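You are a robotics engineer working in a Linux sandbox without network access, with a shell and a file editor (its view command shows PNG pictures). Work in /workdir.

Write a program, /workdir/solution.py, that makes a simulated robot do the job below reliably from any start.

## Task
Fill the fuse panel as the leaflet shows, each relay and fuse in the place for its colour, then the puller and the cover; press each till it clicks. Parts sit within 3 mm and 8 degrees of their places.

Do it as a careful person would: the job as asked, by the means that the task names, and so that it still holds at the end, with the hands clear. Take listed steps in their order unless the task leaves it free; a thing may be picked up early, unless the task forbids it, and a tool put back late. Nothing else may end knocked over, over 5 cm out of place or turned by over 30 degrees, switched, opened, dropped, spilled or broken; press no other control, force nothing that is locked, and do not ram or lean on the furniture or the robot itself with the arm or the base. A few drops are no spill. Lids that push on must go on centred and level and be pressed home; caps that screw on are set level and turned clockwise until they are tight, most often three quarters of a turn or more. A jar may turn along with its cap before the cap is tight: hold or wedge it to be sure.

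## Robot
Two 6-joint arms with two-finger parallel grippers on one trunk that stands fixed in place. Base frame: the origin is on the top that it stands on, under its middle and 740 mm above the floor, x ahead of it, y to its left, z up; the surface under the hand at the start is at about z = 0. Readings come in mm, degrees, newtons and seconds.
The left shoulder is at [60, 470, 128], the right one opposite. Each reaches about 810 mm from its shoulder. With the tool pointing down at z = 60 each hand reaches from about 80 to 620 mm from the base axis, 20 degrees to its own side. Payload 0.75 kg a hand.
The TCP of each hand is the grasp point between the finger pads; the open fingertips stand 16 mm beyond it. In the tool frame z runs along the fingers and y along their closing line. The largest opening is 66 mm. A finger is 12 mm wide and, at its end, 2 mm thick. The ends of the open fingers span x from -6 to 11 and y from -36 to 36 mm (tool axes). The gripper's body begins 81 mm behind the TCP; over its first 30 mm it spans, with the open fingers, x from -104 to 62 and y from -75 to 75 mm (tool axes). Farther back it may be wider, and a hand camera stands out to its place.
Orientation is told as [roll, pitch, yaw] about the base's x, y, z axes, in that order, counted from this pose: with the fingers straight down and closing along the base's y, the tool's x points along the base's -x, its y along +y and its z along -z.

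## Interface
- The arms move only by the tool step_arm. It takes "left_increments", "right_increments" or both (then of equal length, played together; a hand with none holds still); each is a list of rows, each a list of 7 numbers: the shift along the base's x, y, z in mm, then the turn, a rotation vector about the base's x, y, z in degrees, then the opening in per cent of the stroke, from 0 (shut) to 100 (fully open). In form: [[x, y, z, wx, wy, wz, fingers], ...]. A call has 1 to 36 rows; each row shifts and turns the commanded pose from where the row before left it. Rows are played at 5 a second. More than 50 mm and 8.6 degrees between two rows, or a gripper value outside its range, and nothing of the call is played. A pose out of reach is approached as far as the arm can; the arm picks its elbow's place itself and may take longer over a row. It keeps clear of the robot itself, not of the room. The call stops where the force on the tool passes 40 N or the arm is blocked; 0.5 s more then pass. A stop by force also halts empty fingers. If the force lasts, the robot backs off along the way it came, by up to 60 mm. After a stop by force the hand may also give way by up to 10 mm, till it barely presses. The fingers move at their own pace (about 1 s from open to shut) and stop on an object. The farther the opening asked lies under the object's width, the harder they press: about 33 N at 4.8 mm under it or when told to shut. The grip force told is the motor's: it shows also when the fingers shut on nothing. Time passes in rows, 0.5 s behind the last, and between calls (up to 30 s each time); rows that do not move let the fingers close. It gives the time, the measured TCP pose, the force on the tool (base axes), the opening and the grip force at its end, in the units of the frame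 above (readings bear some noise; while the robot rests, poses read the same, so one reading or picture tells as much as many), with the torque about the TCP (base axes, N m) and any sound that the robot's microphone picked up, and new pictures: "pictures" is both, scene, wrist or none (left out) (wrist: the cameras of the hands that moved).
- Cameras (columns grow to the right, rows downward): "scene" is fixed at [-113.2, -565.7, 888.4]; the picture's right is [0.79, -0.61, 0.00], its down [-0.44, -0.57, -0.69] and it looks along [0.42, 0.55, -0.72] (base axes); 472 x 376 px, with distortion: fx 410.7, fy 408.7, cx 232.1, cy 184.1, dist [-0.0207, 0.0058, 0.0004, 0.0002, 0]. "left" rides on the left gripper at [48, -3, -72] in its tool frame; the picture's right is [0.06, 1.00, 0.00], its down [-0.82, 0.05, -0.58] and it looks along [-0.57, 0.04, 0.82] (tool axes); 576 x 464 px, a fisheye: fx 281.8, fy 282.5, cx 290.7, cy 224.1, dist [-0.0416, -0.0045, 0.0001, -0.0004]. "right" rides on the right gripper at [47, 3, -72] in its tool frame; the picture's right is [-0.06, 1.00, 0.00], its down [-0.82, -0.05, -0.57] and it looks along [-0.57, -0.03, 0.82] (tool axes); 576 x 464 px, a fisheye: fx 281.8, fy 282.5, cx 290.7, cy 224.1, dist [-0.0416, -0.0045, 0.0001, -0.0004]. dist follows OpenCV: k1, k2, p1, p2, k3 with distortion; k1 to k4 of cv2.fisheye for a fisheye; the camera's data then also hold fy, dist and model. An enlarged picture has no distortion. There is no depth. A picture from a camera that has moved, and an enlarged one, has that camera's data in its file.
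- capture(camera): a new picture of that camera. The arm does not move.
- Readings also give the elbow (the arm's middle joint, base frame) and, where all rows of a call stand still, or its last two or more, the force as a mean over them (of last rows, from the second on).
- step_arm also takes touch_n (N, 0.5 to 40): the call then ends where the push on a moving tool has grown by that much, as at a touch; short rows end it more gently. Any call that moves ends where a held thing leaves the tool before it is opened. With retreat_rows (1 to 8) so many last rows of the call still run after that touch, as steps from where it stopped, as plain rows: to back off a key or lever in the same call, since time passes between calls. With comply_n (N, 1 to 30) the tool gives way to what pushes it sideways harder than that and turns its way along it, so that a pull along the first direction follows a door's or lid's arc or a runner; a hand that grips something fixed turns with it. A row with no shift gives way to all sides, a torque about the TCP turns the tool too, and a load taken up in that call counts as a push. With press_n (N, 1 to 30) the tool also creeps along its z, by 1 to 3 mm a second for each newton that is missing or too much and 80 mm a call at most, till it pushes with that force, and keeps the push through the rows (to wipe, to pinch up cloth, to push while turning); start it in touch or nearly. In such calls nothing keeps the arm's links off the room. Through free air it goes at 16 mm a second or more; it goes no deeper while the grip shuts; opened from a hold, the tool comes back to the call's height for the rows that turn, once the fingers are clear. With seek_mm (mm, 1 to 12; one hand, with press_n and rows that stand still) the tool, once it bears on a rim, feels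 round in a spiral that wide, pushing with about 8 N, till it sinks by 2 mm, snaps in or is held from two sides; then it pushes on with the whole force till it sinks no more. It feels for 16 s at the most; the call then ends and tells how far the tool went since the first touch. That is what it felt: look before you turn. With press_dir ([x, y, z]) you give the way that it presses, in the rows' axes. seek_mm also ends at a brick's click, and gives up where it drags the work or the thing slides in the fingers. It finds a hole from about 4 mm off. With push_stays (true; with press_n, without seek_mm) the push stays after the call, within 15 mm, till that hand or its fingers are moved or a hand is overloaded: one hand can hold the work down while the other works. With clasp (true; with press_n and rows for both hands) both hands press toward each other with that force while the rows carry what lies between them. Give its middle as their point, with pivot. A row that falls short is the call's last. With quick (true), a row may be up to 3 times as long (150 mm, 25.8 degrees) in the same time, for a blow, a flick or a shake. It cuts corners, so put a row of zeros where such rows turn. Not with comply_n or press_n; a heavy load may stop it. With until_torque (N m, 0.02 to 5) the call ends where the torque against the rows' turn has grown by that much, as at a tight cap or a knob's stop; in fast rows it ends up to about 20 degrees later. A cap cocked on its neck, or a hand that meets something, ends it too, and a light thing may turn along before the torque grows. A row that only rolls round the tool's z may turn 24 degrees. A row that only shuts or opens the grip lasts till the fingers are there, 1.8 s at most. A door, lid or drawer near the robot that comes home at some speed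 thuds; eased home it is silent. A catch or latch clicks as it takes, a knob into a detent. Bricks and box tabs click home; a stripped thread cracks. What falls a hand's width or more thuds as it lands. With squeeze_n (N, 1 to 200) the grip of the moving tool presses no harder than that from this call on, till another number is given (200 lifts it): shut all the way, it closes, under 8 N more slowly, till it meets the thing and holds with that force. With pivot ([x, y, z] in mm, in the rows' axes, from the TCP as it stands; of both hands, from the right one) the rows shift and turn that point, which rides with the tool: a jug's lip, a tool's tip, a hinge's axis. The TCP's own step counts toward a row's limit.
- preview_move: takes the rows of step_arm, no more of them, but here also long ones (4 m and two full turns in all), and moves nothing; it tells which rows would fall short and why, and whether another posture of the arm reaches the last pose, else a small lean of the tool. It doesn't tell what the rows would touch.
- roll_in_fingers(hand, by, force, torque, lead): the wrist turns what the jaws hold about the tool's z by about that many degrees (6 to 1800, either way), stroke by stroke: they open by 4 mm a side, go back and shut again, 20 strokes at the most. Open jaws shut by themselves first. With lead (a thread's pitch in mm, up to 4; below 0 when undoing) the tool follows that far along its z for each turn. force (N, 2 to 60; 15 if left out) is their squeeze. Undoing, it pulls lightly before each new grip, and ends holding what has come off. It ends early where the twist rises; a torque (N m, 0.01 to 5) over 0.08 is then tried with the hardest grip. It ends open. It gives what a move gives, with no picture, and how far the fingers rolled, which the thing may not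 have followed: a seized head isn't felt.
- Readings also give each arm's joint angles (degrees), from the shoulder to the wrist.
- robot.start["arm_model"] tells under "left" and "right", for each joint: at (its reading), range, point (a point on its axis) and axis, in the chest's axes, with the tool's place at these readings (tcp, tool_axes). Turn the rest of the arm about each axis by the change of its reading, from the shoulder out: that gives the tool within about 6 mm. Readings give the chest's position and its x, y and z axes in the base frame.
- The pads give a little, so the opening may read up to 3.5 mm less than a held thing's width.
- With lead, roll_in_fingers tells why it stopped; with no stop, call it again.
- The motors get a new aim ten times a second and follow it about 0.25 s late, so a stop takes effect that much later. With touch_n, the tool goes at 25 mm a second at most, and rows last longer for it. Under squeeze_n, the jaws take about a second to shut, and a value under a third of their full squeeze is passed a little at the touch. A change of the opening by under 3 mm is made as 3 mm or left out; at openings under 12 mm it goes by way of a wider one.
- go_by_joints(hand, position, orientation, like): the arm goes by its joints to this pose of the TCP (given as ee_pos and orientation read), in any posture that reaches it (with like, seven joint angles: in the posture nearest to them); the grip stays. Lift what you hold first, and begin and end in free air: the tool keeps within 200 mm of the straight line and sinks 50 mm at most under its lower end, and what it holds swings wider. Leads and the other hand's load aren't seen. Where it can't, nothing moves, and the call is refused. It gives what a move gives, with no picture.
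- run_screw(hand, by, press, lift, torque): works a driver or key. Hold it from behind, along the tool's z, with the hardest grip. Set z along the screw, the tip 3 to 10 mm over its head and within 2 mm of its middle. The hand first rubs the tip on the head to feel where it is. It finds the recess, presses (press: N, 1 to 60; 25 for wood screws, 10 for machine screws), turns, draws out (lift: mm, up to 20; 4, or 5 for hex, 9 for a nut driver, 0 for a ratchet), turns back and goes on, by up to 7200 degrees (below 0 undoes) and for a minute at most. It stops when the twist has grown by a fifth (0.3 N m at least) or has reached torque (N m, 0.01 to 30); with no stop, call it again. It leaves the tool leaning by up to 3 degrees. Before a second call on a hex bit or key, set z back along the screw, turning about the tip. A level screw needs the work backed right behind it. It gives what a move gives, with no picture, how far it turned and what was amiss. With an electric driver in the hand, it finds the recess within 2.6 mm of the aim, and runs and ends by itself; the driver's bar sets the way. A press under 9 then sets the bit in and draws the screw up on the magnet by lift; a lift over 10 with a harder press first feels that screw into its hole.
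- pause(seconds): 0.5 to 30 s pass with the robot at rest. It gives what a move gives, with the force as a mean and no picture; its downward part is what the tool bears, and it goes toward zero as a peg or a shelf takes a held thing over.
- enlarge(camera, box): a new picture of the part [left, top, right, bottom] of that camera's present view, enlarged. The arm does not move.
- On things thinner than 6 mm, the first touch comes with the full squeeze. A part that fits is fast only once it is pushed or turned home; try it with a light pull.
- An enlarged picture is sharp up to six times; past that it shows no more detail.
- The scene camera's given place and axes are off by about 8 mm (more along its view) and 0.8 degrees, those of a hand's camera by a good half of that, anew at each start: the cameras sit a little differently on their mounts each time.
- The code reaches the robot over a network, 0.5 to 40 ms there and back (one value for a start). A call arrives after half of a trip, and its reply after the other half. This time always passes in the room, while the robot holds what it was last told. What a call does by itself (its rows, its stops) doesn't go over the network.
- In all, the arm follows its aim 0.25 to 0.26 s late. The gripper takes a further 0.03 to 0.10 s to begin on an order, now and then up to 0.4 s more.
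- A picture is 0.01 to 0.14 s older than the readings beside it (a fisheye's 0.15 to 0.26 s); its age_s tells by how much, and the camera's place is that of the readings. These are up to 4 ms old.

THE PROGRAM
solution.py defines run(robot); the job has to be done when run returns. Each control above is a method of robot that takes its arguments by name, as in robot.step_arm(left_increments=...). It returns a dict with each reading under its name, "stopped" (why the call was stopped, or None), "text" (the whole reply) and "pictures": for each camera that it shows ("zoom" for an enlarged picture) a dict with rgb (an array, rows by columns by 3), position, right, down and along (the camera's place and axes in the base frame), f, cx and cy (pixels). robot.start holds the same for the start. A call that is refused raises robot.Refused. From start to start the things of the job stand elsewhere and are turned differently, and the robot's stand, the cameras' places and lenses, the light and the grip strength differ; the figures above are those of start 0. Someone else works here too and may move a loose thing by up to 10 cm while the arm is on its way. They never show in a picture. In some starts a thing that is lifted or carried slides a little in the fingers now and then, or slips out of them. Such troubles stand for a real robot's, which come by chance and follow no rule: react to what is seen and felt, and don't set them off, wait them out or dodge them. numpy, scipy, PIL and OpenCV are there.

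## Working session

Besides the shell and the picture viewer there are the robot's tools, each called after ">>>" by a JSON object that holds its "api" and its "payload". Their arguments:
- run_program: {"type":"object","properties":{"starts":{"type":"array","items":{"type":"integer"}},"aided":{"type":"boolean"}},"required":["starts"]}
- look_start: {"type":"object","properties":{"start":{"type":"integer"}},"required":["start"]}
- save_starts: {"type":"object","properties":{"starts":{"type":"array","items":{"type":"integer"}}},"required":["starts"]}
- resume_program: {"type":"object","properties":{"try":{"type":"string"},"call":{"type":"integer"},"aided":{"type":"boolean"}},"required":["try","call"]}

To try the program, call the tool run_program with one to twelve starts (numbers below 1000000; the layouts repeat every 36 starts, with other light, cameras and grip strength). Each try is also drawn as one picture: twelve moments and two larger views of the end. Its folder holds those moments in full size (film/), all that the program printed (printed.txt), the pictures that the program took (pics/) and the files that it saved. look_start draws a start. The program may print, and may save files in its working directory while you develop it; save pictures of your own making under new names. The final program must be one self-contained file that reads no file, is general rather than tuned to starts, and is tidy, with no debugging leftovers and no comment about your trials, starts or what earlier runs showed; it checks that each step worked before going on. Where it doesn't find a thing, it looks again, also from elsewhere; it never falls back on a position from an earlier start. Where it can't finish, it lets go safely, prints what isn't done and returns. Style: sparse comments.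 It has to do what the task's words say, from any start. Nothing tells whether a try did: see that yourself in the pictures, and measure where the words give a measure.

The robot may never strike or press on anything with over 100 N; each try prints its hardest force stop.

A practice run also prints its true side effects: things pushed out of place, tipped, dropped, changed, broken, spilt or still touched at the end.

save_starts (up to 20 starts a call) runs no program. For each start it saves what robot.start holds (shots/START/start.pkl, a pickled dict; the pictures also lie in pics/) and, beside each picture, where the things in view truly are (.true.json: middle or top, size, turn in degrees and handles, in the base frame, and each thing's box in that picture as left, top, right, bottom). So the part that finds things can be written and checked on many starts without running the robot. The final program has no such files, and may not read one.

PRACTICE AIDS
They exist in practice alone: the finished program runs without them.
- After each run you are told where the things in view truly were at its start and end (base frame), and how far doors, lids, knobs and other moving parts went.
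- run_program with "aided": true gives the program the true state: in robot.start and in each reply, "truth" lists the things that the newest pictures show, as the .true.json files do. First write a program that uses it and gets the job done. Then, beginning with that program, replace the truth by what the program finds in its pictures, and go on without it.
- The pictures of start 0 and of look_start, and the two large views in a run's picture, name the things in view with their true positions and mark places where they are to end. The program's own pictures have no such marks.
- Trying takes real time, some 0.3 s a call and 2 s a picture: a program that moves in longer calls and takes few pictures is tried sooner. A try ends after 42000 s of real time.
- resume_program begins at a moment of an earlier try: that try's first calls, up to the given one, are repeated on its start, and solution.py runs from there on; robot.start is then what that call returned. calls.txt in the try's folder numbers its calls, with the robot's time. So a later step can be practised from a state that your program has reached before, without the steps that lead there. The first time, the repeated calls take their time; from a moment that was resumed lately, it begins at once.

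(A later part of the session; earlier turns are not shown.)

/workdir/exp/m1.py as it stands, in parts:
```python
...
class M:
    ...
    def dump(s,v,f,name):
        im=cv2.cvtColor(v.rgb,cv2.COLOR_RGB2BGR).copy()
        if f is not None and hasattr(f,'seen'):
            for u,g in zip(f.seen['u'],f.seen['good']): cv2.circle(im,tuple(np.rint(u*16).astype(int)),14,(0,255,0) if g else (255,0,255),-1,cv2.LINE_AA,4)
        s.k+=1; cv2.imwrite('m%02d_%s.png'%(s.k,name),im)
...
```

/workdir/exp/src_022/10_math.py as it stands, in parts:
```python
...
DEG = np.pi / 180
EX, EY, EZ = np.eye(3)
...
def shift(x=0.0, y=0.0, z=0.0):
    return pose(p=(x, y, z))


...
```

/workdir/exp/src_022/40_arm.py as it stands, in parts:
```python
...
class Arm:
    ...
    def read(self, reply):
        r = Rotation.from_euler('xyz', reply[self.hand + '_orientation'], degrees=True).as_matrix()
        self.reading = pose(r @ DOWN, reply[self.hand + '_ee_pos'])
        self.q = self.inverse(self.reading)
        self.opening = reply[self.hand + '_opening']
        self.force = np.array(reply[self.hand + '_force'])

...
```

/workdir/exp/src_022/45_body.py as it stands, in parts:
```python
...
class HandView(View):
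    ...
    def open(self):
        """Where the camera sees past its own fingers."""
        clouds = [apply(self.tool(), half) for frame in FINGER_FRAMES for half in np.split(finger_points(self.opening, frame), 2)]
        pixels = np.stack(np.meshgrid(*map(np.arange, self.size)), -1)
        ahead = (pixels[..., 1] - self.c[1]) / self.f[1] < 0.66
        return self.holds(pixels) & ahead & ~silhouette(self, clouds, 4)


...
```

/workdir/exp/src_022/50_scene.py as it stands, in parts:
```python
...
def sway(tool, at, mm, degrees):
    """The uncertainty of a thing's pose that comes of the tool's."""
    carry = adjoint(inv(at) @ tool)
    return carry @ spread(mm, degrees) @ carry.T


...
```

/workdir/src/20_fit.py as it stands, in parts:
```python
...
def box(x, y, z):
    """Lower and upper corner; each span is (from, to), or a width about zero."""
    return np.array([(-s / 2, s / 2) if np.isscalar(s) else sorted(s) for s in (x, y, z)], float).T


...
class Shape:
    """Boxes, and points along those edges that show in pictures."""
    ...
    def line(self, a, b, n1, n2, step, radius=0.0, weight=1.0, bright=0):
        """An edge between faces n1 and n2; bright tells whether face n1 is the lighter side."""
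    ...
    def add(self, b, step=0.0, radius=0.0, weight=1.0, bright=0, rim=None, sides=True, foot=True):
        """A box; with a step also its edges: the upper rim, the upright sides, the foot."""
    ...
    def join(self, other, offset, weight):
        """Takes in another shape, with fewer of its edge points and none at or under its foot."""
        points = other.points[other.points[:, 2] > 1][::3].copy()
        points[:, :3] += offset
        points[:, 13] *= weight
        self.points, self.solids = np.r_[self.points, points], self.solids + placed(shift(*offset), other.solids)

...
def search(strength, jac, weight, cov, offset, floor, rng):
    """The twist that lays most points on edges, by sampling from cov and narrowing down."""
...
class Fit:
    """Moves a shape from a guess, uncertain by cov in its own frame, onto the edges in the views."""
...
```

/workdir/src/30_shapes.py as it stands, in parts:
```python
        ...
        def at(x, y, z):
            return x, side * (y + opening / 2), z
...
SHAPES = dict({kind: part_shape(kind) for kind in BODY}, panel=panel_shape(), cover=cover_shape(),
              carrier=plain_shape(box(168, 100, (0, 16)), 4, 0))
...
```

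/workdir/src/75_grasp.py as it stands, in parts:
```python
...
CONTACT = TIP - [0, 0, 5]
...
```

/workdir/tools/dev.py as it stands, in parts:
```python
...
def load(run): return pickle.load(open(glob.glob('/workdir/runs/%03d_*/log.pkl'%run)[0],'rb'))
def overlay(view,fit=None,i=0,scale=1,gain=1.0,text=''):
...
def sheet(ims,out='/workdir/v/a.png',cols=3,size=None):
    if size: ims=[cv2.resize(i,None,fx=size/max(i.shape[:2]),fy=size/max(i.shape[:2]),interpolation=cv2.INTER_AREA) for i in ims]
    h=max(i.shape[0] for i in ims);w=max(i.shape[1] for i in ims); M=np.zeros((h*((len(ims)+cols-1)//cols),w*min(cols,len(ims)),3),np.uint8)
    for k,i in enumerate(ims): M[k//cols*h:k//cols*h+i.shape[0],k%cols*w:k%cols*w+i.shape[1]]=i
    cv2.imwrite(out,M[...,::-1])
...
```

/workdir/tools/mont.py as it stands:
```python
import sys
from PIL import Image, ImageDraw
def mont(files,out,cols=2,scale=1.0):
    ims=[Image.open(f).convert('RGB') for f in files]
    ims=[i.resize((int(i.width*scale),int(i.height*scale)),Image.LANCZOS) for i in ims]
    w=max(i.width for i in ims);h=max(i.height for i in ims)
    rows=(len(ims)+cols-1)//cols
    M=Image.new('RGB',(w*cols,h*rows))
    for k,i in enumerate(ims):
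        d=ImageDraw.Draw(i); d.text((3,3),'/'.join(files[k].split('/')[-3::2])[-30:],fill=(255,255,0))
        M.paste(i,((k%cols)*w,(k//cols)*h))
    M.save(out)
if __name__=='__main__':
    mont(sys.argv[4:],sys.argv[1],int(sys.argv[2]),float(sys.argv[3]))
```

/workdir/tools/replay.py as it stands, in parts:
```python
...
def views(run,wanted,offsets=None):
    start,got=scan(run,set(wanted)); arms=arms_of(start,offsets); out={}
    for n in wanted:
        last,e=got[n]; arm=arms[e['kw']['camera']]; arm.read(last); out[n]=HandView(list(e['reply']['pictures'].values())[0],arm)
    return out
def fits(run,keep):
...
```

```bash
cd /workdir; cat runs/023_start3/trace.txt | cut -c1-170 | tail -28; ls runs/023_start3/*.png; python3 tools/mont.py v/a.jpg 4 0.9 runs/023_start3/side*.png runs/023_start2/side*.png
```

```text
[18]     fit sight right 0.93 n252 [ -2.3  19.3 -20.8  -1.6  -3.4  -1. ]
[21]     fit sight left 0.95 n668 [-0.5 -0.6  0.3 -0.2  0.1 -0. ]
[23]     fit sight left 0.98 n733 [-0.4  0.2  0.  -0.1  0.1  0.1]
[25]     fit sight left 0.96 n668 [-0.7 -0.7  0.1 -0.2  0.3 -0. ]
[28]     fit sight right 0.92 n647 [ 1.1  3.   0.3  0.3 -0.3  0.1]
[30]     fit sight right 0.97 n689 [ 0.2  1.9 -0.4  0.2  0.1 -0.1]
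[32]     fit sight right 0.92 n641 [ 0.4  2.9 -0.2  0.3  0.   0. ]
[34] survey 10 [311.8  35.7  -0.   -0.   -0.   -0.3] [array([-0.3, -0.3,  0.8,  0.7,  0.1,  1.9]), array([-1.6, -0.5,  1. ,  3.7,  1.3, -4.3])] carriers [array([ 193.6, -
[34]   examine white?[238, -201, 22]0.70
[36]     fit sight right 0.91 n399 [-2.5 -1.  -1.2  0.  -0.2  0.2]
[37]     fit pullers right 0.89 n34 [ 0.7  1.7 -0.  -0.1  0.   0.7]
[37]     seen white[239, -200, 22]0.89
[37]   pick white[239, -200, 22]0.89 right axis 0 open+10 tilt 1 skew 0
[39]     fit pick right 0.97 n125 [ 0.1  0.8  1.3  0.6 -1.   0.1]
[41]     line_up [ 0.2 -0.1  0.7]
[43]     grip right 0.0 12.2 31.5 [ 0.7 -0.5  5.5]
[45]     fit look_in_hand right 0.92 n154 [ 0.2  0.1 -0.6 -3.2  0.1  0.3]
[61]   plug in right axis 0 depth 17.4 yaw 89
[63]     fit look_in_hand right 0.91 n151 [-0.1  0.   0.2  0.5 -0.4 -0.1]
[64]     fit sight right 0.95 n285 [-1.1  0.  -0.2  0.1 -0.2  0.2]
[70]     line_up [-0.1 -0.4 -0.7]
[72]     fit sight right 0.93 n256 [ 0.3  0.1  0.4  0.  -0.2  0. ]
[74]     push 6 [-1.   1.7 -0.8  0.3  0.2  0.1] [0.4 2.  3.5] [] 
[75]     push 12 [-0.9  1.9 -2.3  0.4  0.2  0.1] [0.8 2.4 8.9] [] 
[76]     push 19 [-0.9  2.1 -3.4  0.4  0.3 -0. ] [ 4.8  5.7 15.6] ['snap'] 
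[77]     push 0 [-0.6  1.9 -3.2  0.3  0.4 -0. ] [-5.6 -8.2 -0.9] ['snap'] 
[79]   plugged True
[79] END real=129
runs/023_start3/film.png
runs/023_start3/own-90.png
runs/023_start3/own0.png
runs/023_start3/own45.png
runs/023_start3/own90.png
runs/023_start3/side-90.png
runs/023_start3/side0.png
runs/023_start3/side45.png
runs/023_start3/side90.png
```

View /workdir/v/a.jpg

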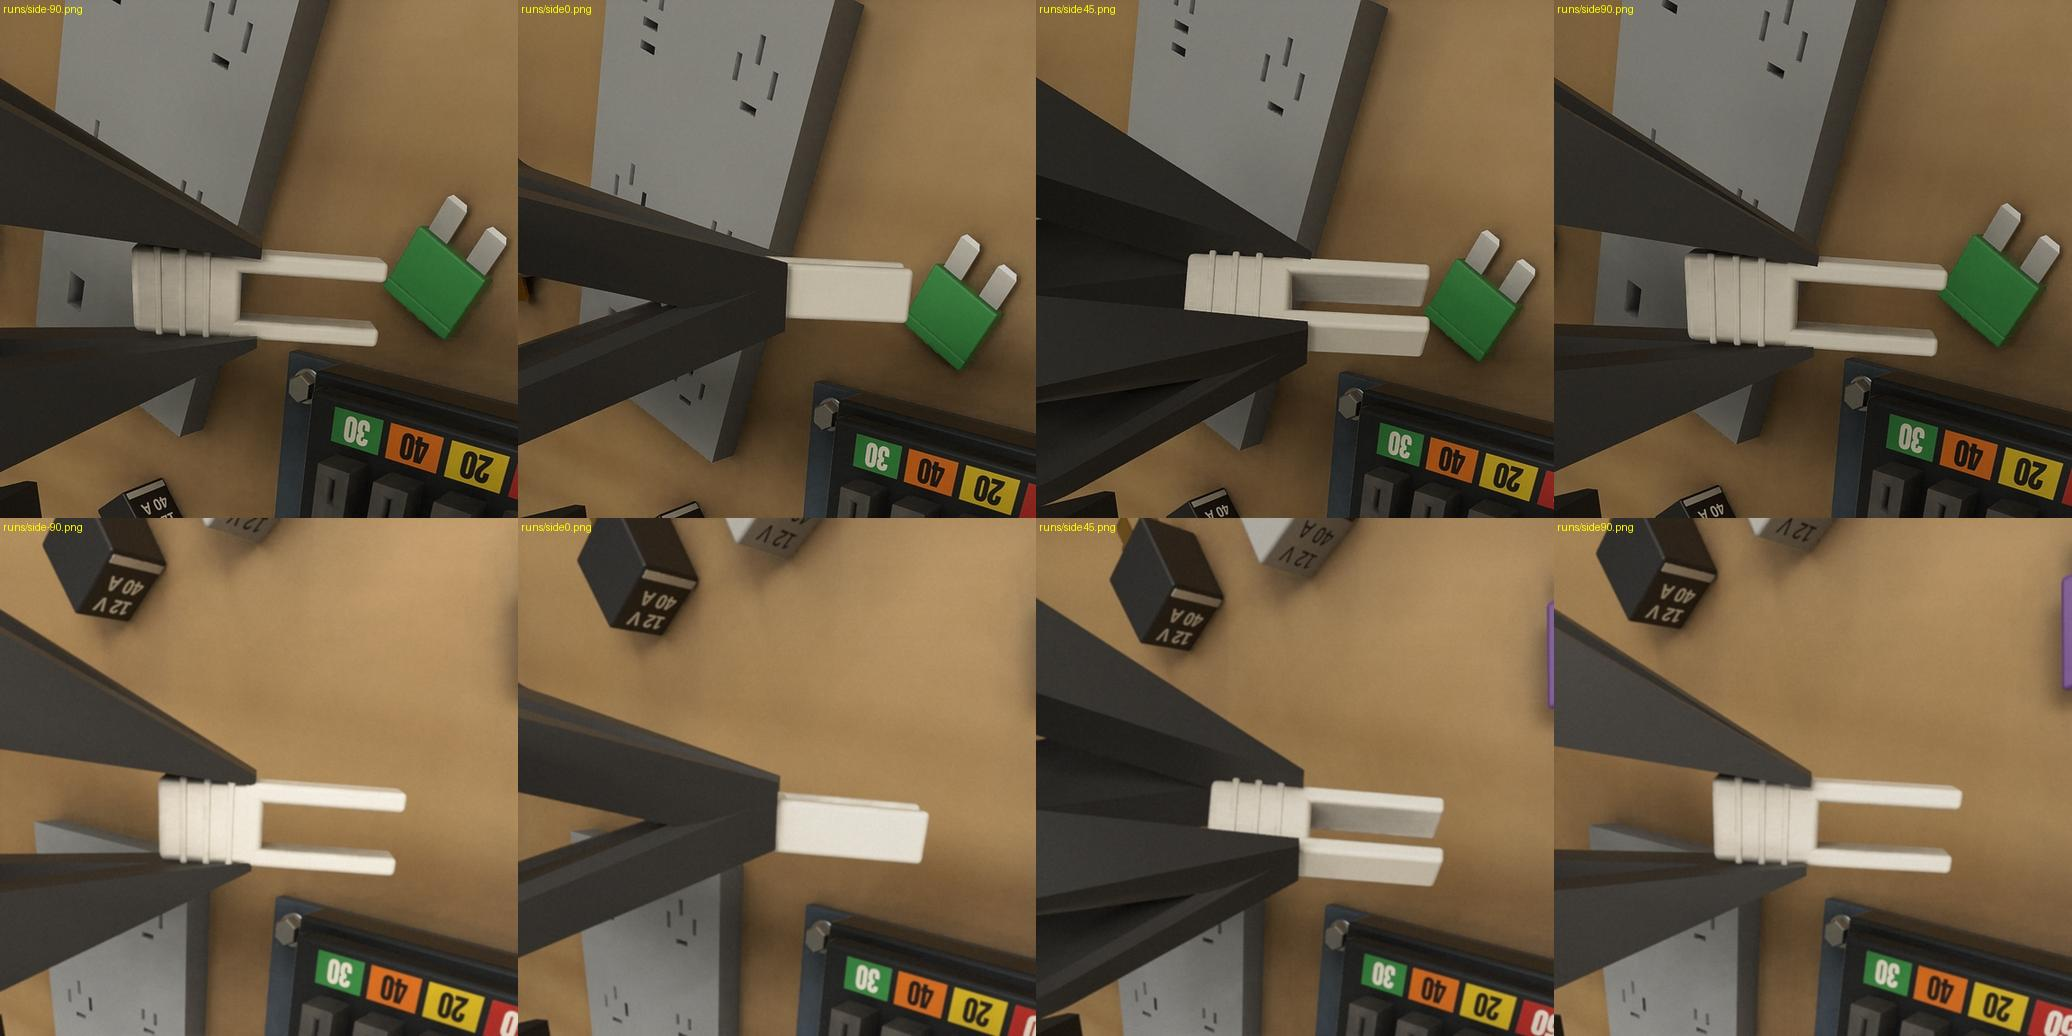

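```bash
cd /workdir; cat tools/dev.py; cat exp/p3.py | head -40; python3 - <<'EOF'
import cv2
a=cv2.imread('/workdir/runs/023_start3/side90.png')[250:420,120:460]; b=cv2.imread('/workdir/runs/023_start3/side45.png')[250:420,130:470]
c=cv2.imread('/workdir/runs/023_start3/own0.png'); print(c.shape)
import numpy as np
L=cv2.resize(np.vstack([a,b]),None,fx=3,fy=3,interpolation=cv2.INTER_CUBIC)
c=cv2.resize(c[60:520,170:410],None,fx=1020/460,fy=1020/460,interpolation=cv2.INTER_CUBIC)
cv2.imwrite('/workdir/v/a.jpg',np.hstack([L,c[:1020]]))
EOF
```

```text
import glob, pickle, sys, time
for _f in sorted(glob.glob('/workdir/src/[0-9]*.py')): exec(compile(open(_f).read(),_f,'exec'))
np.set_printoptions(precision=2,suppress=True,linewidth=170)
def load(run): return pickle.load(open(glob.glob('/workdir/runs/%03d_*/log.pkl'%run)[0],'rb'))
def overlay(view,fit=None,i=0,scale=1,gain=1.0,text=''):
    im=np.clip(255*(view.rgb/255.)**(1/gain),0,255).astype(np.uint8); im=cv2.resize(im,None,fx=scale,fy=scale,interpolation=cv2.INTER_CUBIC)
    for f in (fit if isinstance(fit,(list,tuple)) else [fit]):
        if f is not None and hasattr(f,'seen'):
            s=f.seen
            for u,g,v in zip(s['u'],s['good'],s['view']):
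                if v==i: cv2.circle(im,tuple(np.rint(((u+.5)*scale-.5)*16).astype(int)),14,(0,255,0) if g else (255,0,255),-1,cv2.LINE_AA,4)
    cv2.putText(im,text,(3,14),0,.5,(255,255,0),1,cv2.LINE_AA)
    return im
def sheet(ims,out='/workdir/v/a.png',cols=3,size=None):
    if size: ims=[cv2.resize(i,None,fx=size/max(i.shape[:2]),fy=size/max(i.shape[:2]),interpolation=cv2.INTER_AREA) for i in ims]
    h=max(i.shape[0] for i in ims);w=max(i.shape[1] for i in ims); M=np.zeros((h*((len(ims)+cols-1)//cols),w*min(cols,len(ims)),3),np.uint8)
    for k,i in enumerate(ims): M[k//cols*h:k//cols*h+i.shape[0],k%cols*w:k%cols*w+i.shape[1]]=i
    cv2.imwrite(out,M[...,::-1])
exec(open('/workdir/tools/calib.py').read())
def pks(run):
    out=[]; f=open(glob.glob(f'/workdir/runs/{run}*/log.pks')[0],'rb')
    while True:
        try: out.append(pickle.load(f))
        except Exception: return out
exec(open('/workdir/tools/replay.py').read())
A,B=pickle.load(open('/workdir/exp/puller.pkl','rb'))
def less(v,s):
    if v.f[0]<1000: return v
    v.rgb=cv2.resize(v.rgb,None,fx=s,fy=s,interpolation=cv2.INTER_AREA); s=v.rgb.shape[0]/v.size[1]; v.f=v.f*s; v.c=(v.c+.5)*s-.5; v.size=np.array(v.rgb.shape[1::-1])
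    v.smooth=cv2.GaussianBlur((v.rgb*v.arm.gain).astype(np.float32),(0,0),.7); return v
for D in (A,B):
    for k in D:
        if k not in (737,749 if D is A else 0,759,767,774,782,739 if D is B else 0): less(D[k],.6)
R=float(sys.argv[1])
def make(P,arg,cnt):
    s=Shape(); c=counted(s,cnt)
    s.add(box(P['W'],P['T'],(P['Hb'],42)),1.0,R,foot=False)
    for side in (-1,1):
        s.add(box((P['Xi']*side,P['Xo']*side),P['Tl'],(0,P['Hb'])),1.2,0.6,rim=False,foot=False)
        for f in (-1,1):
            s.line([side*(P['Xi']+.2),f*P['Tl']/2,P['Ze']],[side*(P['Xo']-.2),f*P['Tl']/2,P['Ze']],-EZ,f*EY,0.3,0.6,2)
        s.line([-P['Xi'],side*P['T']/2,P['Hb']],[P['Xi'],side*P['T']/2,P['Hb']],-EZ,side*EY,0.6,0,1.5)
    return s,c
P=dict(W=13,T=8,Hb=24,Xi=3.5,Xo=6.5,Tl=8,Ze=0)
S=make(P,None,None)[0]
G=[]
def hand(v,depth,tilt=0):
    v.at=v.arm.mount; best=None
    for d in (depth-2,depth,depth+2):
      for t in {tilt,-tilt}:
        g=shift(*CONTACT)@turn(EY,t)@shift(*-CONTACT)@inv(pose(axes(-EZ,EY),[0,0,42-d]-axes(-EZ,EY)@TIP))
        f=Fit(S,g,sway(shift(*CONTACT),g,[2,.7,2],[2,5,2]),[v],finger_solids(v.opening),floor=.03)
        if best is None or f.score>best.score: best=f
    print('hand',round(best.share,2),best.count,twist(inv(g)@best.at)*[1,1,1,57,57,57])
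    G.append(dict(at=best.at,views=[v],cov=spread(2,3),screens=finger_solids(v.opening)))
for k in (791,793,813,825): hand(A[k],28)
for k in (749,751): hand(B[k],26,10)
def slot(v,x,y,yaw):
    best=None
    for a in yaw:
        g=shift(x,y,4)@turn(EZ,a); scr=block_solids([(g,box(60,60,(-4,11.5)))])+v.fingers()
        f=Fit(S,g,spread([3.5,3.5,1],[1,1,3]),[v],scr,floor=.03)
        if best is None or f.score>best.score: best=f
    if best.share>.6: G.append(dict(at=best.at,views=[v],cov=spread(1.5,1),screens=scr))
(576, 576, 3)
```

View /workdir/v/a.jpg

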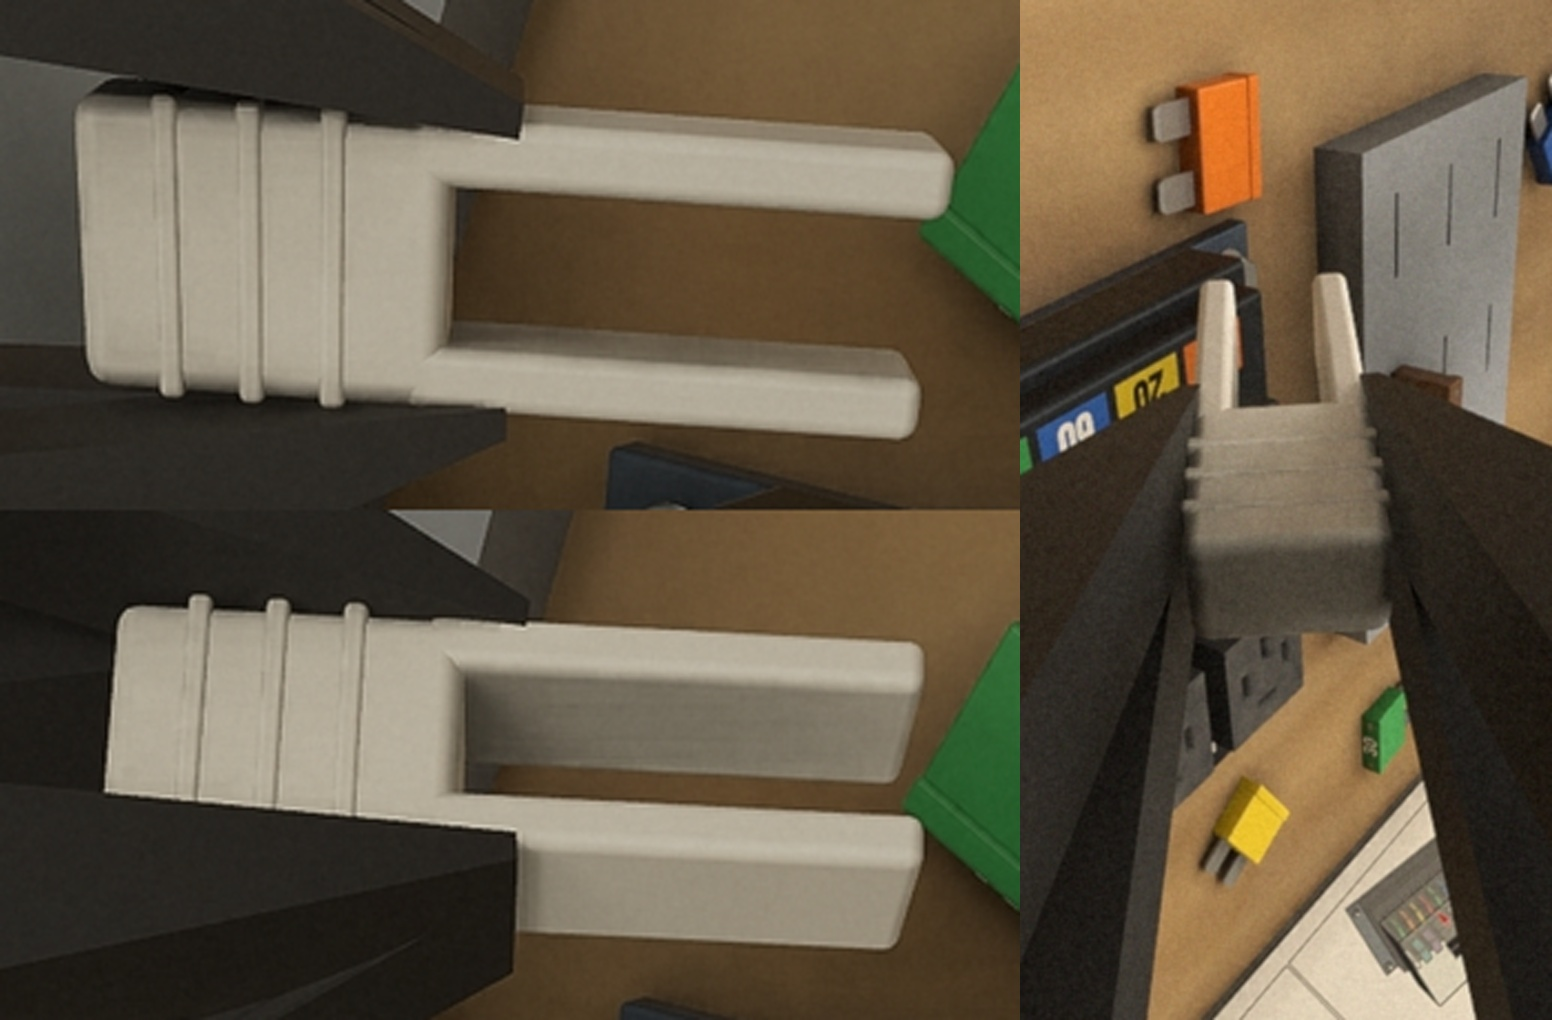

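```bash
cd /workdir; cat > exp/p7.py <<'EOF'
exec(open('/workdir/tools/replay.py').read())
import os
if not os.path.exists('/workdir/exp/pf3.pkl'):
    L=[]
    for r,depth in (('023_start3',20.9),('023_start2',17.1)):
        F=fits(r,lambda e:e['kind']=='puller' and e['who']=='look_in_hand')
        S=pickle.load(open(f'/workdir/runs/{r}/side.pkl','rb')); V=views(r,[s['n'] for s in S])
        for v in V.values():
            v.at=F[0]['cam']; F.append(dict(F[0],view=v))
        for e in F: e['foot']=16+42-depth; e['start']=F[0]['guess']; L.append(e)
    for F in pickle.load(open('/workdir/exp/pf2.pkl','rb')):
        G=[f for f in F if f['who']=='look_in_hand']
        for e in G: e['foot']=F[-1]['true'][2,3]; e['start']=G[0]['guess']; L.append(e)
    pickle.dump(L,open('/workdir/exp/pf3.pkl','wb'))
L=pickle.load(open('/workdir/exp/pf3.pkl','rb'))
def make(W=13,T=8,Xi=3.5,Xo=6.5,Tl=8,R=1,Rl=0.8,rough=.25,head=1,ribs=0,step=1.2):
    s=Shape(); s.roughness=rough
    s.add(box(W,T,(24,42)),1,R,foot=False,weight=head)
    for side in (-1,1):
        s.add(box((Xi*side,Xo*side),Tl,(0,24)),step,Rl,rim=False,foot=False)
        s.line([-3.5,T/2*side,24],[3.5,T/2*side,24],-EZ,side*EY,0.6,R,weight=1.5)
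        s.line([Xo*side,-Tl/2,0],[Xo*side,Tl/2,0],-EZ,side*EX,0.6,Rl,2)
        for face in (-1,1): s.line([(Xi+.2)*side,Tl/2*face,0],[(Xo-.2)*side,Tl/2*face,0],-EZ,face*EY,0.3,Rl,2)
    return s
def test(name,s):
    out=[]
    for e in L:
        f=Fit(s,e['start'],sway(shift(*CONTACT),e['start'],[2,.7,2],[2,4,2]),[e['view']],e['screens'],floor=.03)
        out.append([f.at[2,3]-e['foot'],np.arctan2(-f.at[0,2],-f.at[2,2])/DEG,f.share,f.swell,np.sqrt(f.cov[2,2])])
    out=np.array(out); print(name,'bias %.1f sd %.1f tilt %.1f+-%.1f share %.2f swell %.2f sd %.2f'%(out[:,0].mean(),out[:,0].std(),out[:,1].mean(),out[:,1].std(),*out[:,2:].mean(0)),out[:,0].round(1))
if __name__=='__main__':
    print(np.array([e['start'][2,3]-e['foot'] for e in L]).round(1))
    test('old',SHAPES['puller'])
    test('true',make()); test('true r.6',make(Rl=.6)); test('true r1',make(Rl=1));test('rough.04',make(rough=.04)); test('R1.4',make(R=1.4))
EOF
python3 exp/p7.py
```

```text
[ 2.9  2.9  2.9  2.9  2.9  2.9 -0.9 -0.9 -0.9 -0.9 -0.9 -0.9  3.4  3.4  1.7  1.7  2.6  2.6  3.6  3.6 -0.3 -0.3]
old bias 1.9 sd 1.6 tilt 1.2+-3.2 share 0.87 swell -0.03 sd 0.51 [ 3.5  3.1  2.8  4.3 -0.3 -0.3  0.4  2.2  2.6  0.   1.2 -0.1  4.1  0.7  4.6  3.7  2.4  3.7  0.6  0.1  1.2  1.4]
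true bias 0.9 sd 1.6 tilt 0.2+-3.3 share 0.88 swell 0.03 sd 0.50 [ 1.9  2.3  2.5  2.9 -1.1  2.9 -2.   1.4  1.6 -1.  -0.6  0.   3.3  0.2  3.2  2.   0.8  2.6  0.5 -0.2 -1.2 -1.2]
true r.6 bias 0.9 sd 1.5 tilt 0.0+-3.2 share 0.88 swell 0.04 sd 0.50 [ 2.   2.3  2.7  2.7 -1.  -0.6 -1.1  1.4  2.1 -0.8 -0.5 -0.   3.3  0.5  3.2  2.   1.3  2.6  0.4 -0.2 -1.2 -1. ]
true r1 bias 0.9 sd 1.6 tilt 0.2+-3.3 share 0.88 swell 0.03 sd 0.50 [ 1.9  2.2  1.9  3.  -1.2  1.4 -1.3  1.6  2.  -1.1 -0.8 -0.9  3.2  0.   3.3  2.   0.9  2.4  2.1 -0.1 -1.3 -1.5]
rough.04 bias 0.6 sd 1.2 tilt 0.0+-3.2 share 0.85 swell 0.00 sd 0.46 [ 1.7  0.1  0.2  0.3  0.4  2.9  0.9  0.1  1.   0.9  0.2  0.1  3.1  0.2  2.4  1.9  0.4 -1.   0.3 -0.8 -0.8 -1.2]
R1.4 bias 0.8 sd 1.8 tilt 0.1+-3.5 share 0.88 swell 0.05 sd 0.51 [ 2.9  1.3  2.3  3.  -1.1  2.3 -0.8  1.4  1.8 -2.  -0.4 -0.9  3.4 -0.1  3.4  2.4  1.8  1.7  0.6 -0.7 -2.1 -1.6]
```

```bash
cd /workdir; cat > exp/p8.py <<'EOF'
__name__='x'
exec(open('/workdir/exp/p7.py').read())
s=make(rough=.04); ims=[]
for k in (0,1,5,6,12,14):
    e=L[k]; f=Fit(s,e['start'],sway(shift(*CONTACT),e['start'],[2,.7,2],[2,4,2]),[e['view']],e['screens'],floor=.03)
    im=overlay(e['view'],f,scale=2.5,gain=1.6); u=(f.seen['u'].mean(0)*2.5).astype(int); im=im[max(u[1]-260,0):u[1]+330,u[0]-160:u[0]+160].copy()
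    cv2.putText(im,'%d %.1f tilt %.1f'%(k,f.at[2,3]-e['foot'],np.arctan2(-f.at[0,2],-f.at[2,2])/DEG),(3,20),0,.7,(255,255,0),2); ims.append(im)
sheet(ims,'/workdir/v/a.jpg',6)
EOF
python3 exp/p8.py
```

```text
(no output)
```

View /workdir/v/a.jpg

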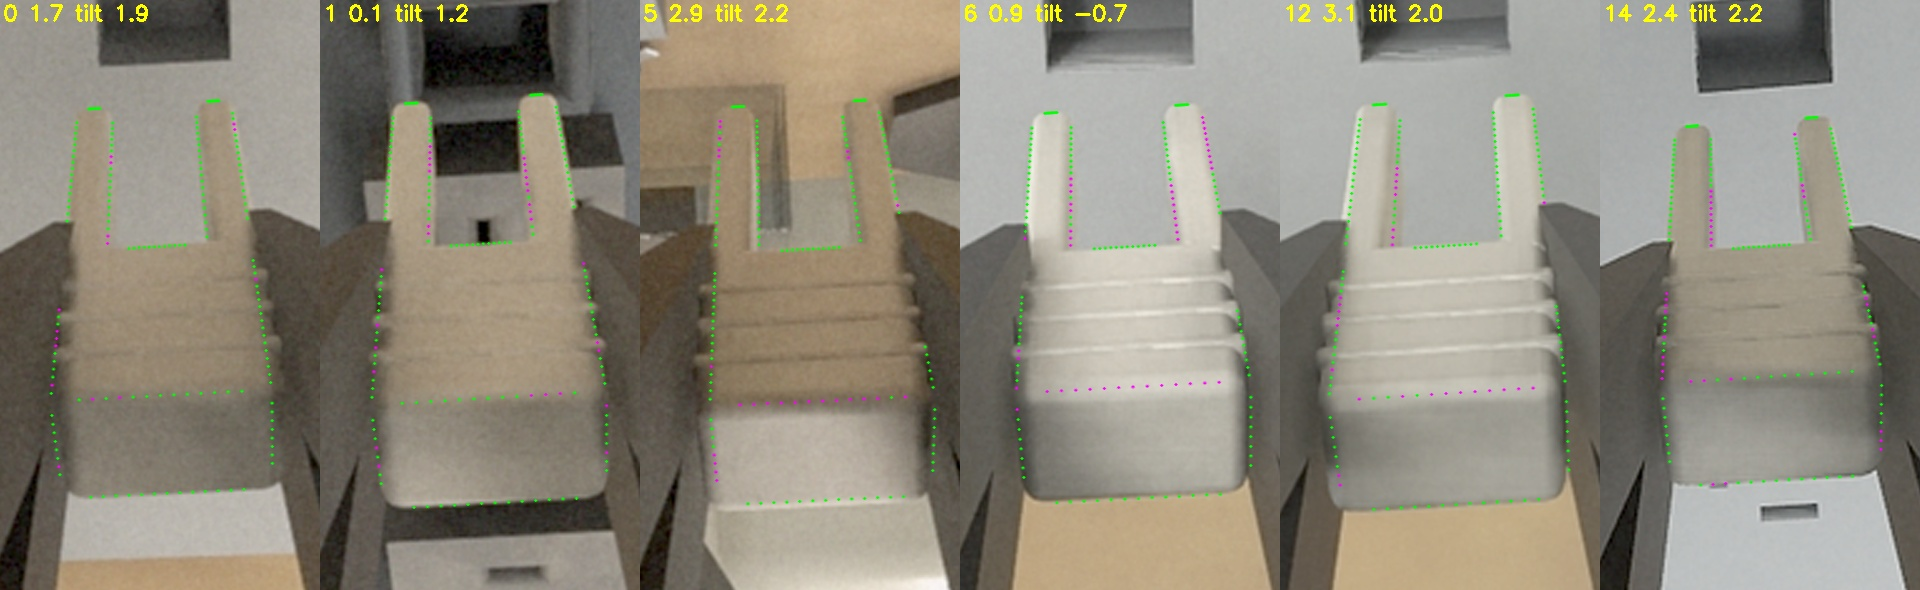

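```bash
cd /workdir; cat > exp/p9.py <<'EOF'
__name__='x'
exec(open('/workdir/exp/p7.py').read())
def mk(side=0.,crease=1.,**k):
    s=make(**k); P=s.points
    headside=(P[:,2]>24.1)&(np.abs(P[:,3])<.5); P[headside,13]*=side
    s.points=P[P[:,13]>0]; return s
test('noside .04',mk(rough=.04)); test('noside .25',mk()); test('noside .1',mk(rough=.1)); test('side.2 .04',mk(.2,rough=.04)); test('noside .04 Rl .5',mk(rough=.04,Rl=.5));test('noside .04 Rl 1',mk(rough=.04,Rl=1));test('noside .04 R1.4',mk(rough=.04,R=1.4)); test('step.7',mk(rough=.1,step=.7))
EOF
python3 exp/p9.py
```

```text
noside .04 bias 0.6 sd 1.0 tilt 0.0+-3.2 share 0.88 swell 0.00 sd 0.55 [ 1.7  0.3  3.1  0.1  0.1  1.   1.5  0.5  0.7  0.5  0.3 -0.6  1.2  0.4  2.4  1.9  0.9 -0.2  0.1 -0.9 -0.3 -0.9]
noside .25 bias 0.4 sd 1.5 tilt -0.0+-3.2 share 0.91 swell 0.00 sd 0.55 [ 2.   2.1  1.9  0.  -1.3  1.3 -1.6  1.3  2.  -1.2 -0.8 -0.7  1.1  0.4  3.   2.   1.   2.2 -2.5 -0.2 -1.2 -1.1]
noside .1 bias 0.5 sd 1.3 tilt -0.0+-3.2 share 0.90 swell -0.00 sd 0.56 [ 1.9  1.8  3.2  0.1 -1.3  1.3 -1.4  1.   1.6 -0.9 -0.7 -0.7  1.1  0.4  2.6  1.9  1.   0.7  0.3 -0.4 -1.  -1. ]
side.2 .04 bias 0.5 sd 0.9 tilt -0.0+-3.2 share 0.88 swell 0.00 sd 0.52 [ 1.7  0.2  0.1  0.1  0.1  1.   1.4  0.4  0.8  0.6  0.3 -0.6  2.3  0.4  2.4  1.9  0.9 -0.3  0.3 -0.9 -0.4 -0.9]
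noside .04 Rl .5 bias 0.5 sd 0.8 tilt -0.2+-3.1 share 0.89 swell 0.00 sd 0.54 [ 1.6  0.3  0.1 -0.   0.1  0.1  1.3  1.   0.7  0.4  0.2 -0.1  0.9  0.6  2.6  1.2  1.4 -0.4  0.1 -0.8 -0.4 -0.8]
noside .04 Rl 1 bias 0.7 sd 1.1 tilt 0.2+-3.2 share 0.88 swell 0.00 sd 0.55 [ 1.7  0.6  0.9  0.1  0.1  1.1  1.5  0.1  1.5  0.7  0.2 -0.8  2.5  0.4  2.3  2.   0.8 -0.1  2.6 -0.9 -0.3 -0.8]
noside .04 R1.4 bias -0.2 sd 1.4 tilt -0.4+-3.1 share 0.88 swell 0.01 sd 0.55 [ 0.3 -1.1  3.4 -1.2  0.1 -1.3 -0.7  0.2 -0.1 -1.   0.5 -0.9 -0.2 -0.2  2.9  0.2  1.7 -1.6  0.1 -1.2 -1.9 -2. ]
step.7 bias 0.5 sd 1.4 tilt 0.0+-3.2 share 0.91 swell 0.01 sd 0.46 [ 2.1  1.8  1.  -0.1 -1.4  1.2 -1.4  1.4  2.  -1.  -0.7 -0.9  3.2  0.1  3.1  2.   1.2  0.9 -0.3 -0.6 -1.  -1.1]
```

```bash
cd /workdir; for r in runs/022_*; do echo $r $(grep -c "plugged True" $r/trace.txt) false $(grep -c "plugged False" $r/trace.txt) press $(grep -c "press home" $r/trace.txt) setdown $(grep -c "set down" $r/trace.txt) trouble: $(grep TROUBLE $r/trace.txt | cut -c1-60 | tr '\n' ';'); done; grep -h "push" runs/022_*/trace.txt | awk '/snap/ && $3>0 {print $3}' | sort -n | uniq -c; grep -A40 "INSTALL 4 \|INSTALL 3 " runs/022_start13/trace.txt | cut -c1-150 | head -70
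```

```text
runs/022_start1 15 false 1 press 0 setdown 3 trouble:
runs/022_start11 15 false 1 press 0 setdown 2 trouble:
runs/022_start13 15 false 0 press 0 setdown 4 trouble: [213] TROUBLE it sits badly in the fingers;[233] TROUBLE it sits badly in the fingers;[245] TROUBLE it does not lie as expected;[499] TROUBLE it does not lie as expected;
runs/022_start2 15 false 2 press 1 setdown 4 trouble:
runs/022_start3 13 false 0 press 1 setdown 3 trouble: [134] TROUBLE it does not lie as expected;[774] TROUBLE it did not click;[813] TROUBLE it does not lie as expected;[869] TROUBLE it does not lie as expected;[926] TROUBLE it does not lie as expected;
runs/022_start4 15 false 0 press 0 setdown 2 trouble: [172] TROUBLE it does not lie as expected;
      6 12
     31 19
     37 26
     10 32
      4 38
[182] INSTALL 3 ('slim', 'purple', 28, -38) t=250 real=260 wait=239
[182]   examine purple?[456, -27, 11]0.96
[184]     fit sight right 0.95 n19 [ 1.2 -0.4 -0.  -0.  -0.1  0.1]
[185]     seen purple[457, -28, 8]0.85
[185]   pick purple[457, -28, 8]0.85 left axis 0 open+10 tilt 20 skew 0
[188]     fit pick left 0.91 n115 [ 1.8  0.1 -0.3  0.2 -0.3  0.2]
[192]     line_up [-0.3  0.1 -0.2]
[194]     grip left 0.0 21.7 33.2 [-6.2  6.3  1.2]
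[196]     fit look_in_hand left 0.92 n112 [ 0.7 -0.2 -0.6 -2.  -0.8 -1.2]
[196]   hand over at [210.   0. 120.]
[198]     fit look_in_hand left 0.92 n116 [-0.  -0.   0.   0.4 -0.  -0.2]
[202]     fit hand_over right 0.72 n101 [ 3.1  4.6 -0.9  0.1 -0.1  1. ]
[206]     line_up [-0.4  0.7 -0.1]
[208]     grip right 0.0 14.4 32.9 [-0.5 -3.5  2.7]
[213]     fit look_in_hand right 0.92 n143 [-2.2  0.7  2.6  2.3  2.3  0.2]
[213]     stripe 0 0.55
[213] TROUBLE it sits badly in the fingers
[213]   recover
[214]   set down [190.   0.  35.]
[221]   examine purple[185, 0, 19]0.90
[224]     fit sight left 0.88 n630 [ 0.5  0.   0.3  0.1 -0.1  0.1]
[225]     seen yellow[204, -63, 4]1.00 yellow[202, 49, 4]0.98 purple[187, 3, 13]0.86
[225]   pick purple[187, 3, 13]0.86 left axis 0 open+10 tilt 10 skew 0
[227]     fit pick left 0.73 n74 [-0.3  3.1 -3.1 -0.1 -0.1 -0. ]
[229]     line_up [-0.3  0.5 -0.7]
[231]     grip left 0.0 21.7 32.7 [ 0.  -2.9  6. ]
[233]     fit look_in_hand left 0.50 n62 [-0.3 -0.8  0.4 -3.6  0.7 -0.3]
[233]     fit look_in_hand left 0.82 n138 [ 0.4 -1.2 -9.7  0.2 -1.  -0. ]
[233]     stripe 0 0.46
[233] TROUBLE it sits badly in the fingers
[233]   recover
[234]   set down [186.5  -4.6  32.9]
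[240]   examine purple[187, 2, 26]0.90
[242]     fit sight left 0.90 n644 [ 0.4  0.   0.   0.1 -0.   0.1]
[243]     seen yellow[204, -63, 4]0.99 yellow[202, 49, 4]0.99 purple[187, 4, 12]0.79
[243]   pick purple[187, 4, 12]0.79 left axis 1 open+10 tilt 0 skew 0
[245]     fit pick left 0.51 n66 [-4.2  0.6 -2.1 -0.1 -0.3  0. ]
[245] TROUBLE it does not lie as expected
[245]   recover
[247]   examine purple?[187, 4, 12]0.79
[249]     fit sight left 0.90 n630 [ 0.3  0.2 -0.4  0.2 -0.   0.1]
--
[276] INSTALL 4 ('slim', 'teal', 28, -63) t=388 real=392 wait=362
[276]   examine teal[116, -201, 8]0.87
[278]     fit sight right 0.88 n145 [-1.4 -2.3 -2.2 -0.1  0.1  0.2]
[279]     seen teal[116, -201, 8]0.90
[279]   pick teal[116, -201, 8]0.90 right axis 0 open+10 tilt 0 skew 0
[282]     fit pick right 0.81 n102 [ 0.9  0.9 -0.7  0.2  0.1  0.1]
[284]     line_up [0.1 0.6 0.6]
[286]     grip right 0.0 21.7 32.8 [1.8 0.8 5.6]
[288]     fit look_in_hand right 0.80 n145 [ 0.1 -0.6 -0.8  2.5  0.3  0.5]
[288]   set down [137.2  -6.4  17.8]
[293]   pick teal[130, -2, 8]0.90 left axis 0 open+10 tilt 0 skew 0
[296]     fit pick left 0.87 n122 [-1.1  1.1  1.   0.8 -0.3  0. ]
[298]     line_up [-0.2  0.5  0.7]
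[300]     grip left 0.0 21.7 33.0 [ 0.5 -0.1  5. ]
[302]     fit look_in_hand left 0.84 n155 [ 0.3 -0.8  0.2 -0.1 -0.1 -0.1]
[302]   hand over at [210.   0. 120.]
[304]     fit look_in_hand left 0.81 n146 [-0.  -0.4  0.1 -1.2  0.   0. ]
[308]     fit hand_over right 0.88 n112 [-0.9  0.5 -1.1  0.3  0.8 -0.3]
[312]     line_up [-0.8  0.2  0. ]
[314]     grip right 0.0 14.1 32.9 [-0.6 -4.2  0.8]
[319]     fit look_in_hand right 0.92 n143 [ 1.1  0.2  1.7  0.4 -0.1  0.1]
[319]     stripe 180 0.00
[319]   plug in right axis 1 depth 11.6 yaw 0
[322]     fit look_in_hand right 0.89 n140 [-0.2 -0.   0.6 -0.1 -1.1 -0.1]
[322]     stripe 0 1.05
[323]     fit sight right 0.88 n543 [-0.4 -0.8  0.2  0.1 -0.3  0. ]
[325]     line_up [-0.4  0.2 -0.8]
[327]     fit sight right 0.90 n495 [-0.2  0.   0.   0.  -0.1  0. ]
```

```bash
cd /workdir; python3 - <<'EOF'
import re,glob
for r in sorted(glob.glob('runs/022_*')):
    out=[];kind=None;done=False
    for l in open(r+'/trace.txt'):
        m=re.search(r"INSTALL \d+ \('(\w+)'",l)
        if m: kind=m.group(1);done=False
        m=re.search(r"push (\d+) \[(.*?)\] \[(.*?)\] \['snap",l)
        if m and not done: done=True; out.append('%s%s/%.0f'%(kind[0:2],m.group(1),float(m.group(3).split()[2])))
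    print(r[9:],' '.join(out))
EOF
for s in 1 11 2; do grep -B14 "plugged False" runs/022_start$s/trace.txt | grep -v "fit sight\|stripe" | cut -c1-120; echo; done
```

```text
start1 cu32/25 cu26/23 cu26/27 sl26/24 sl26/24 fu19/18 fu26/25 fu19/17 fu19/13 fu19/18 fu26/24 fu19/16 fu19/15 pu26/19 co19/17
start11 cu26/23 cu26/22 cu26/24 sl26/20 sl32/28 fu26/21 fu19/17 fu19/14 fu19/18 fu26/24 fu19/19 fu19/14 fu19/15 pu38/29 co38/32
start13 cu26/24 cu26/24 cu26/23 sl38/33 sl32/29 fu26/24 fu19/19 fu19/17 fu26/22 fu19/17 fu26/24 fu32/28 fu26/24 pu12/11 co26/19
start2 cu26/21 cu26/23 cu26/22 sl26/22 sl32/29 fu12/12 fu19/20 fu19/18 fu19/18 fu19/19 fu19/15 fu26/25 fu19/17 pu12/14 co38/32
start3 cu26/25 cu26/26 cu19/18 sl26/21 sl26/24 fu26/23 fu19/17 fu12/11 fu32/32 fu19/15 fu12/8 fu19/18 fu19/17
start4 cu26/24 cu26/24 cu26/25 sl32/26 sl26/22 fu19/17 fu19/16 fu19/17 fu26/24 fu26/20 fu32/30 fu12/9 fu19/18 pu32/26 co32/30
[239]     fit pick left 0.84 n132 [-0.2  1.1 -0.4 -0.6  0.1 -0.2]
[243]     line_up [-0.1 -0.1  0.2]
[245]     grip left 0.0 21.5 33.1 [ 2.4 -2.8  6.7]
[247]     fit look_in_hand left 0.85 n144 [-0.1  0.3 -0.7  2.4  0.3 -0.1]
[247]   hand over at [170.   0. 120.]
[250]     fit look_in_hand left 0.89 n146 [ 0.1  1.   0.1 -2.6 -0.4  0.5]
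[254]     fit hand_over right 0.76 n86 [-3.   1.6 -3.3 -0.   0.3 -0.4]
[258]     line_up [-0.3  0.7  0.8]
[260]     grip right 0.0 14.5 32.6 [-0.2 -5.1  0. ]
[265]     fit look_in_hand right 0.89 n127 [ 1.9 -1.  -0.6 -2.8  0.1 -0.1]
[265]   plug in right axis 1 depth 9.4 yaw 180
[267]     fit look_in_hand right 0.90 n122 [ 0.1 -0.   0.3 -0.   0.2  0. ]
[267]   plugged False

[613]   hand over at [210.   0. 120.]
[615]     fit look_in_hand right 0.87 n123 [ 0.  -0.3  0.  -0.6 -0.1 -0.1]
[618]     fit hand_over left 0.94 n84 [-0.7  3.2  0.5 -0.3  0.3 -0.2]
[620]     line_up [-0.1  0.  -0.2]
[622]     grip left 0.0 7.8 33.2 [0.8 3.1 2.6]
[627]     fit look_in_hand left 0.98 n112 [-1.3 -0.9 -1.1 -2.8  1.2  0.3]
[627]   plug in left axis 1 depth 10.9 yaw 1
[629]     fit look_in_hand left 0.94 n108 [-0.1  0.   0.2  0.1  0.5 -0.2]
[632]     line_up [0.  0.1 0.2]
[636]     push 6 [ 0.7 -2.3 12.5 -1.  -0.4 -0.1] [ 2.4 -2.6 13.7] [] 
[637]     push 12 [ 0.7 -2.3 12.4 -1.  -0.5 -0.1] [-2.6  4.8 17.5] [] 
[638]     push 0 [ 1.3 -3.5 12.6 -1.3 -0.6 -0.1] [ 4.6 -9.9  0. ] [] 
[639]   plugged False

[251]     fit pick left 0.77 n119 [ 0.   2.  -0.2  0.   0.6  0.2]
[253]     line_up [-0.   0.2 -0.3]
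[255]     grip left 0.0 21.6 32.7 [-0.4  0.   5.3]
[257]     fit look_in_hand left 0.77 n134 [-0.1 -0.4 -0.5  3.8 -0.2  0.4]
[257]   hand over at [170.   0. 120.]
[259]     fit look_in_hand left 0.88 n156 [ 0.   0.5 -0.   2.   0.6 -1. ]
[263]     fit hand_over right 0.79 n103 [ 0.9  0.2 -2.8 -2.5 -0.1  0.5]
[267]     line_up [0.1 0.9 0.9]
[269]     grip right 0.0 14.4 33.0 [-1.8 -7.3  0.1]
[274]     fit look_in_hand right 0.88 n140 [ 0.1 -0.7  1.3 -2.1  0.5 -0.4]
[274]   plug in right axis 1 depth 11.3 yaw 1
[277]     fit look_in_hand right 0.80 n107 [-4.7  0.6 -3.3  1.8  6.9  0.3]
[277]   plugged False
--
[695]     seen white[381, -208, 26]1.00
[695]   pick white[381, -208, 26]1.00 right axis 0 open+10 tilt 0 skew 0
[697]     fit pick right 0.91 n129 [-0.1  0.8  2.4  0.3  0.2 -0.6]
[699]     line_up [-0.1 -0.6  0.4]
[701]     grip right 0.0 12.2 32.8 [-1.5 -0.9  4.3]
[703]     fit look_in_hand right 0.93 n156 [ 0.  -0.9 -1.   0.4 -0.4  0.7]
[703]   plug in right axis 0 depth 17.0 yaw 89
[706]     fit look_in_hand right 0.91 n148 [-0.2  0.9 -1.4 -0.5  0.2  0.1]
[711]     line_up [ 0.  -0.4 -0.9]
[715]     push 6 [ 0.8  0.9 11.3  0.9 -0.4 -0.1] [-0.9 -1.  16.2] [] 
[716]     push 12 [ 0.5  1.1 11.1  0.9 -0.4 -0. ] [-2.6 -3.6 18.2] [] 
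[717]     push 0 [-0.   1.6 11.3  0.9 -0.3 -0. ] [-1.5 -2.3 -1.3] [] 
[718]   plugged False
```

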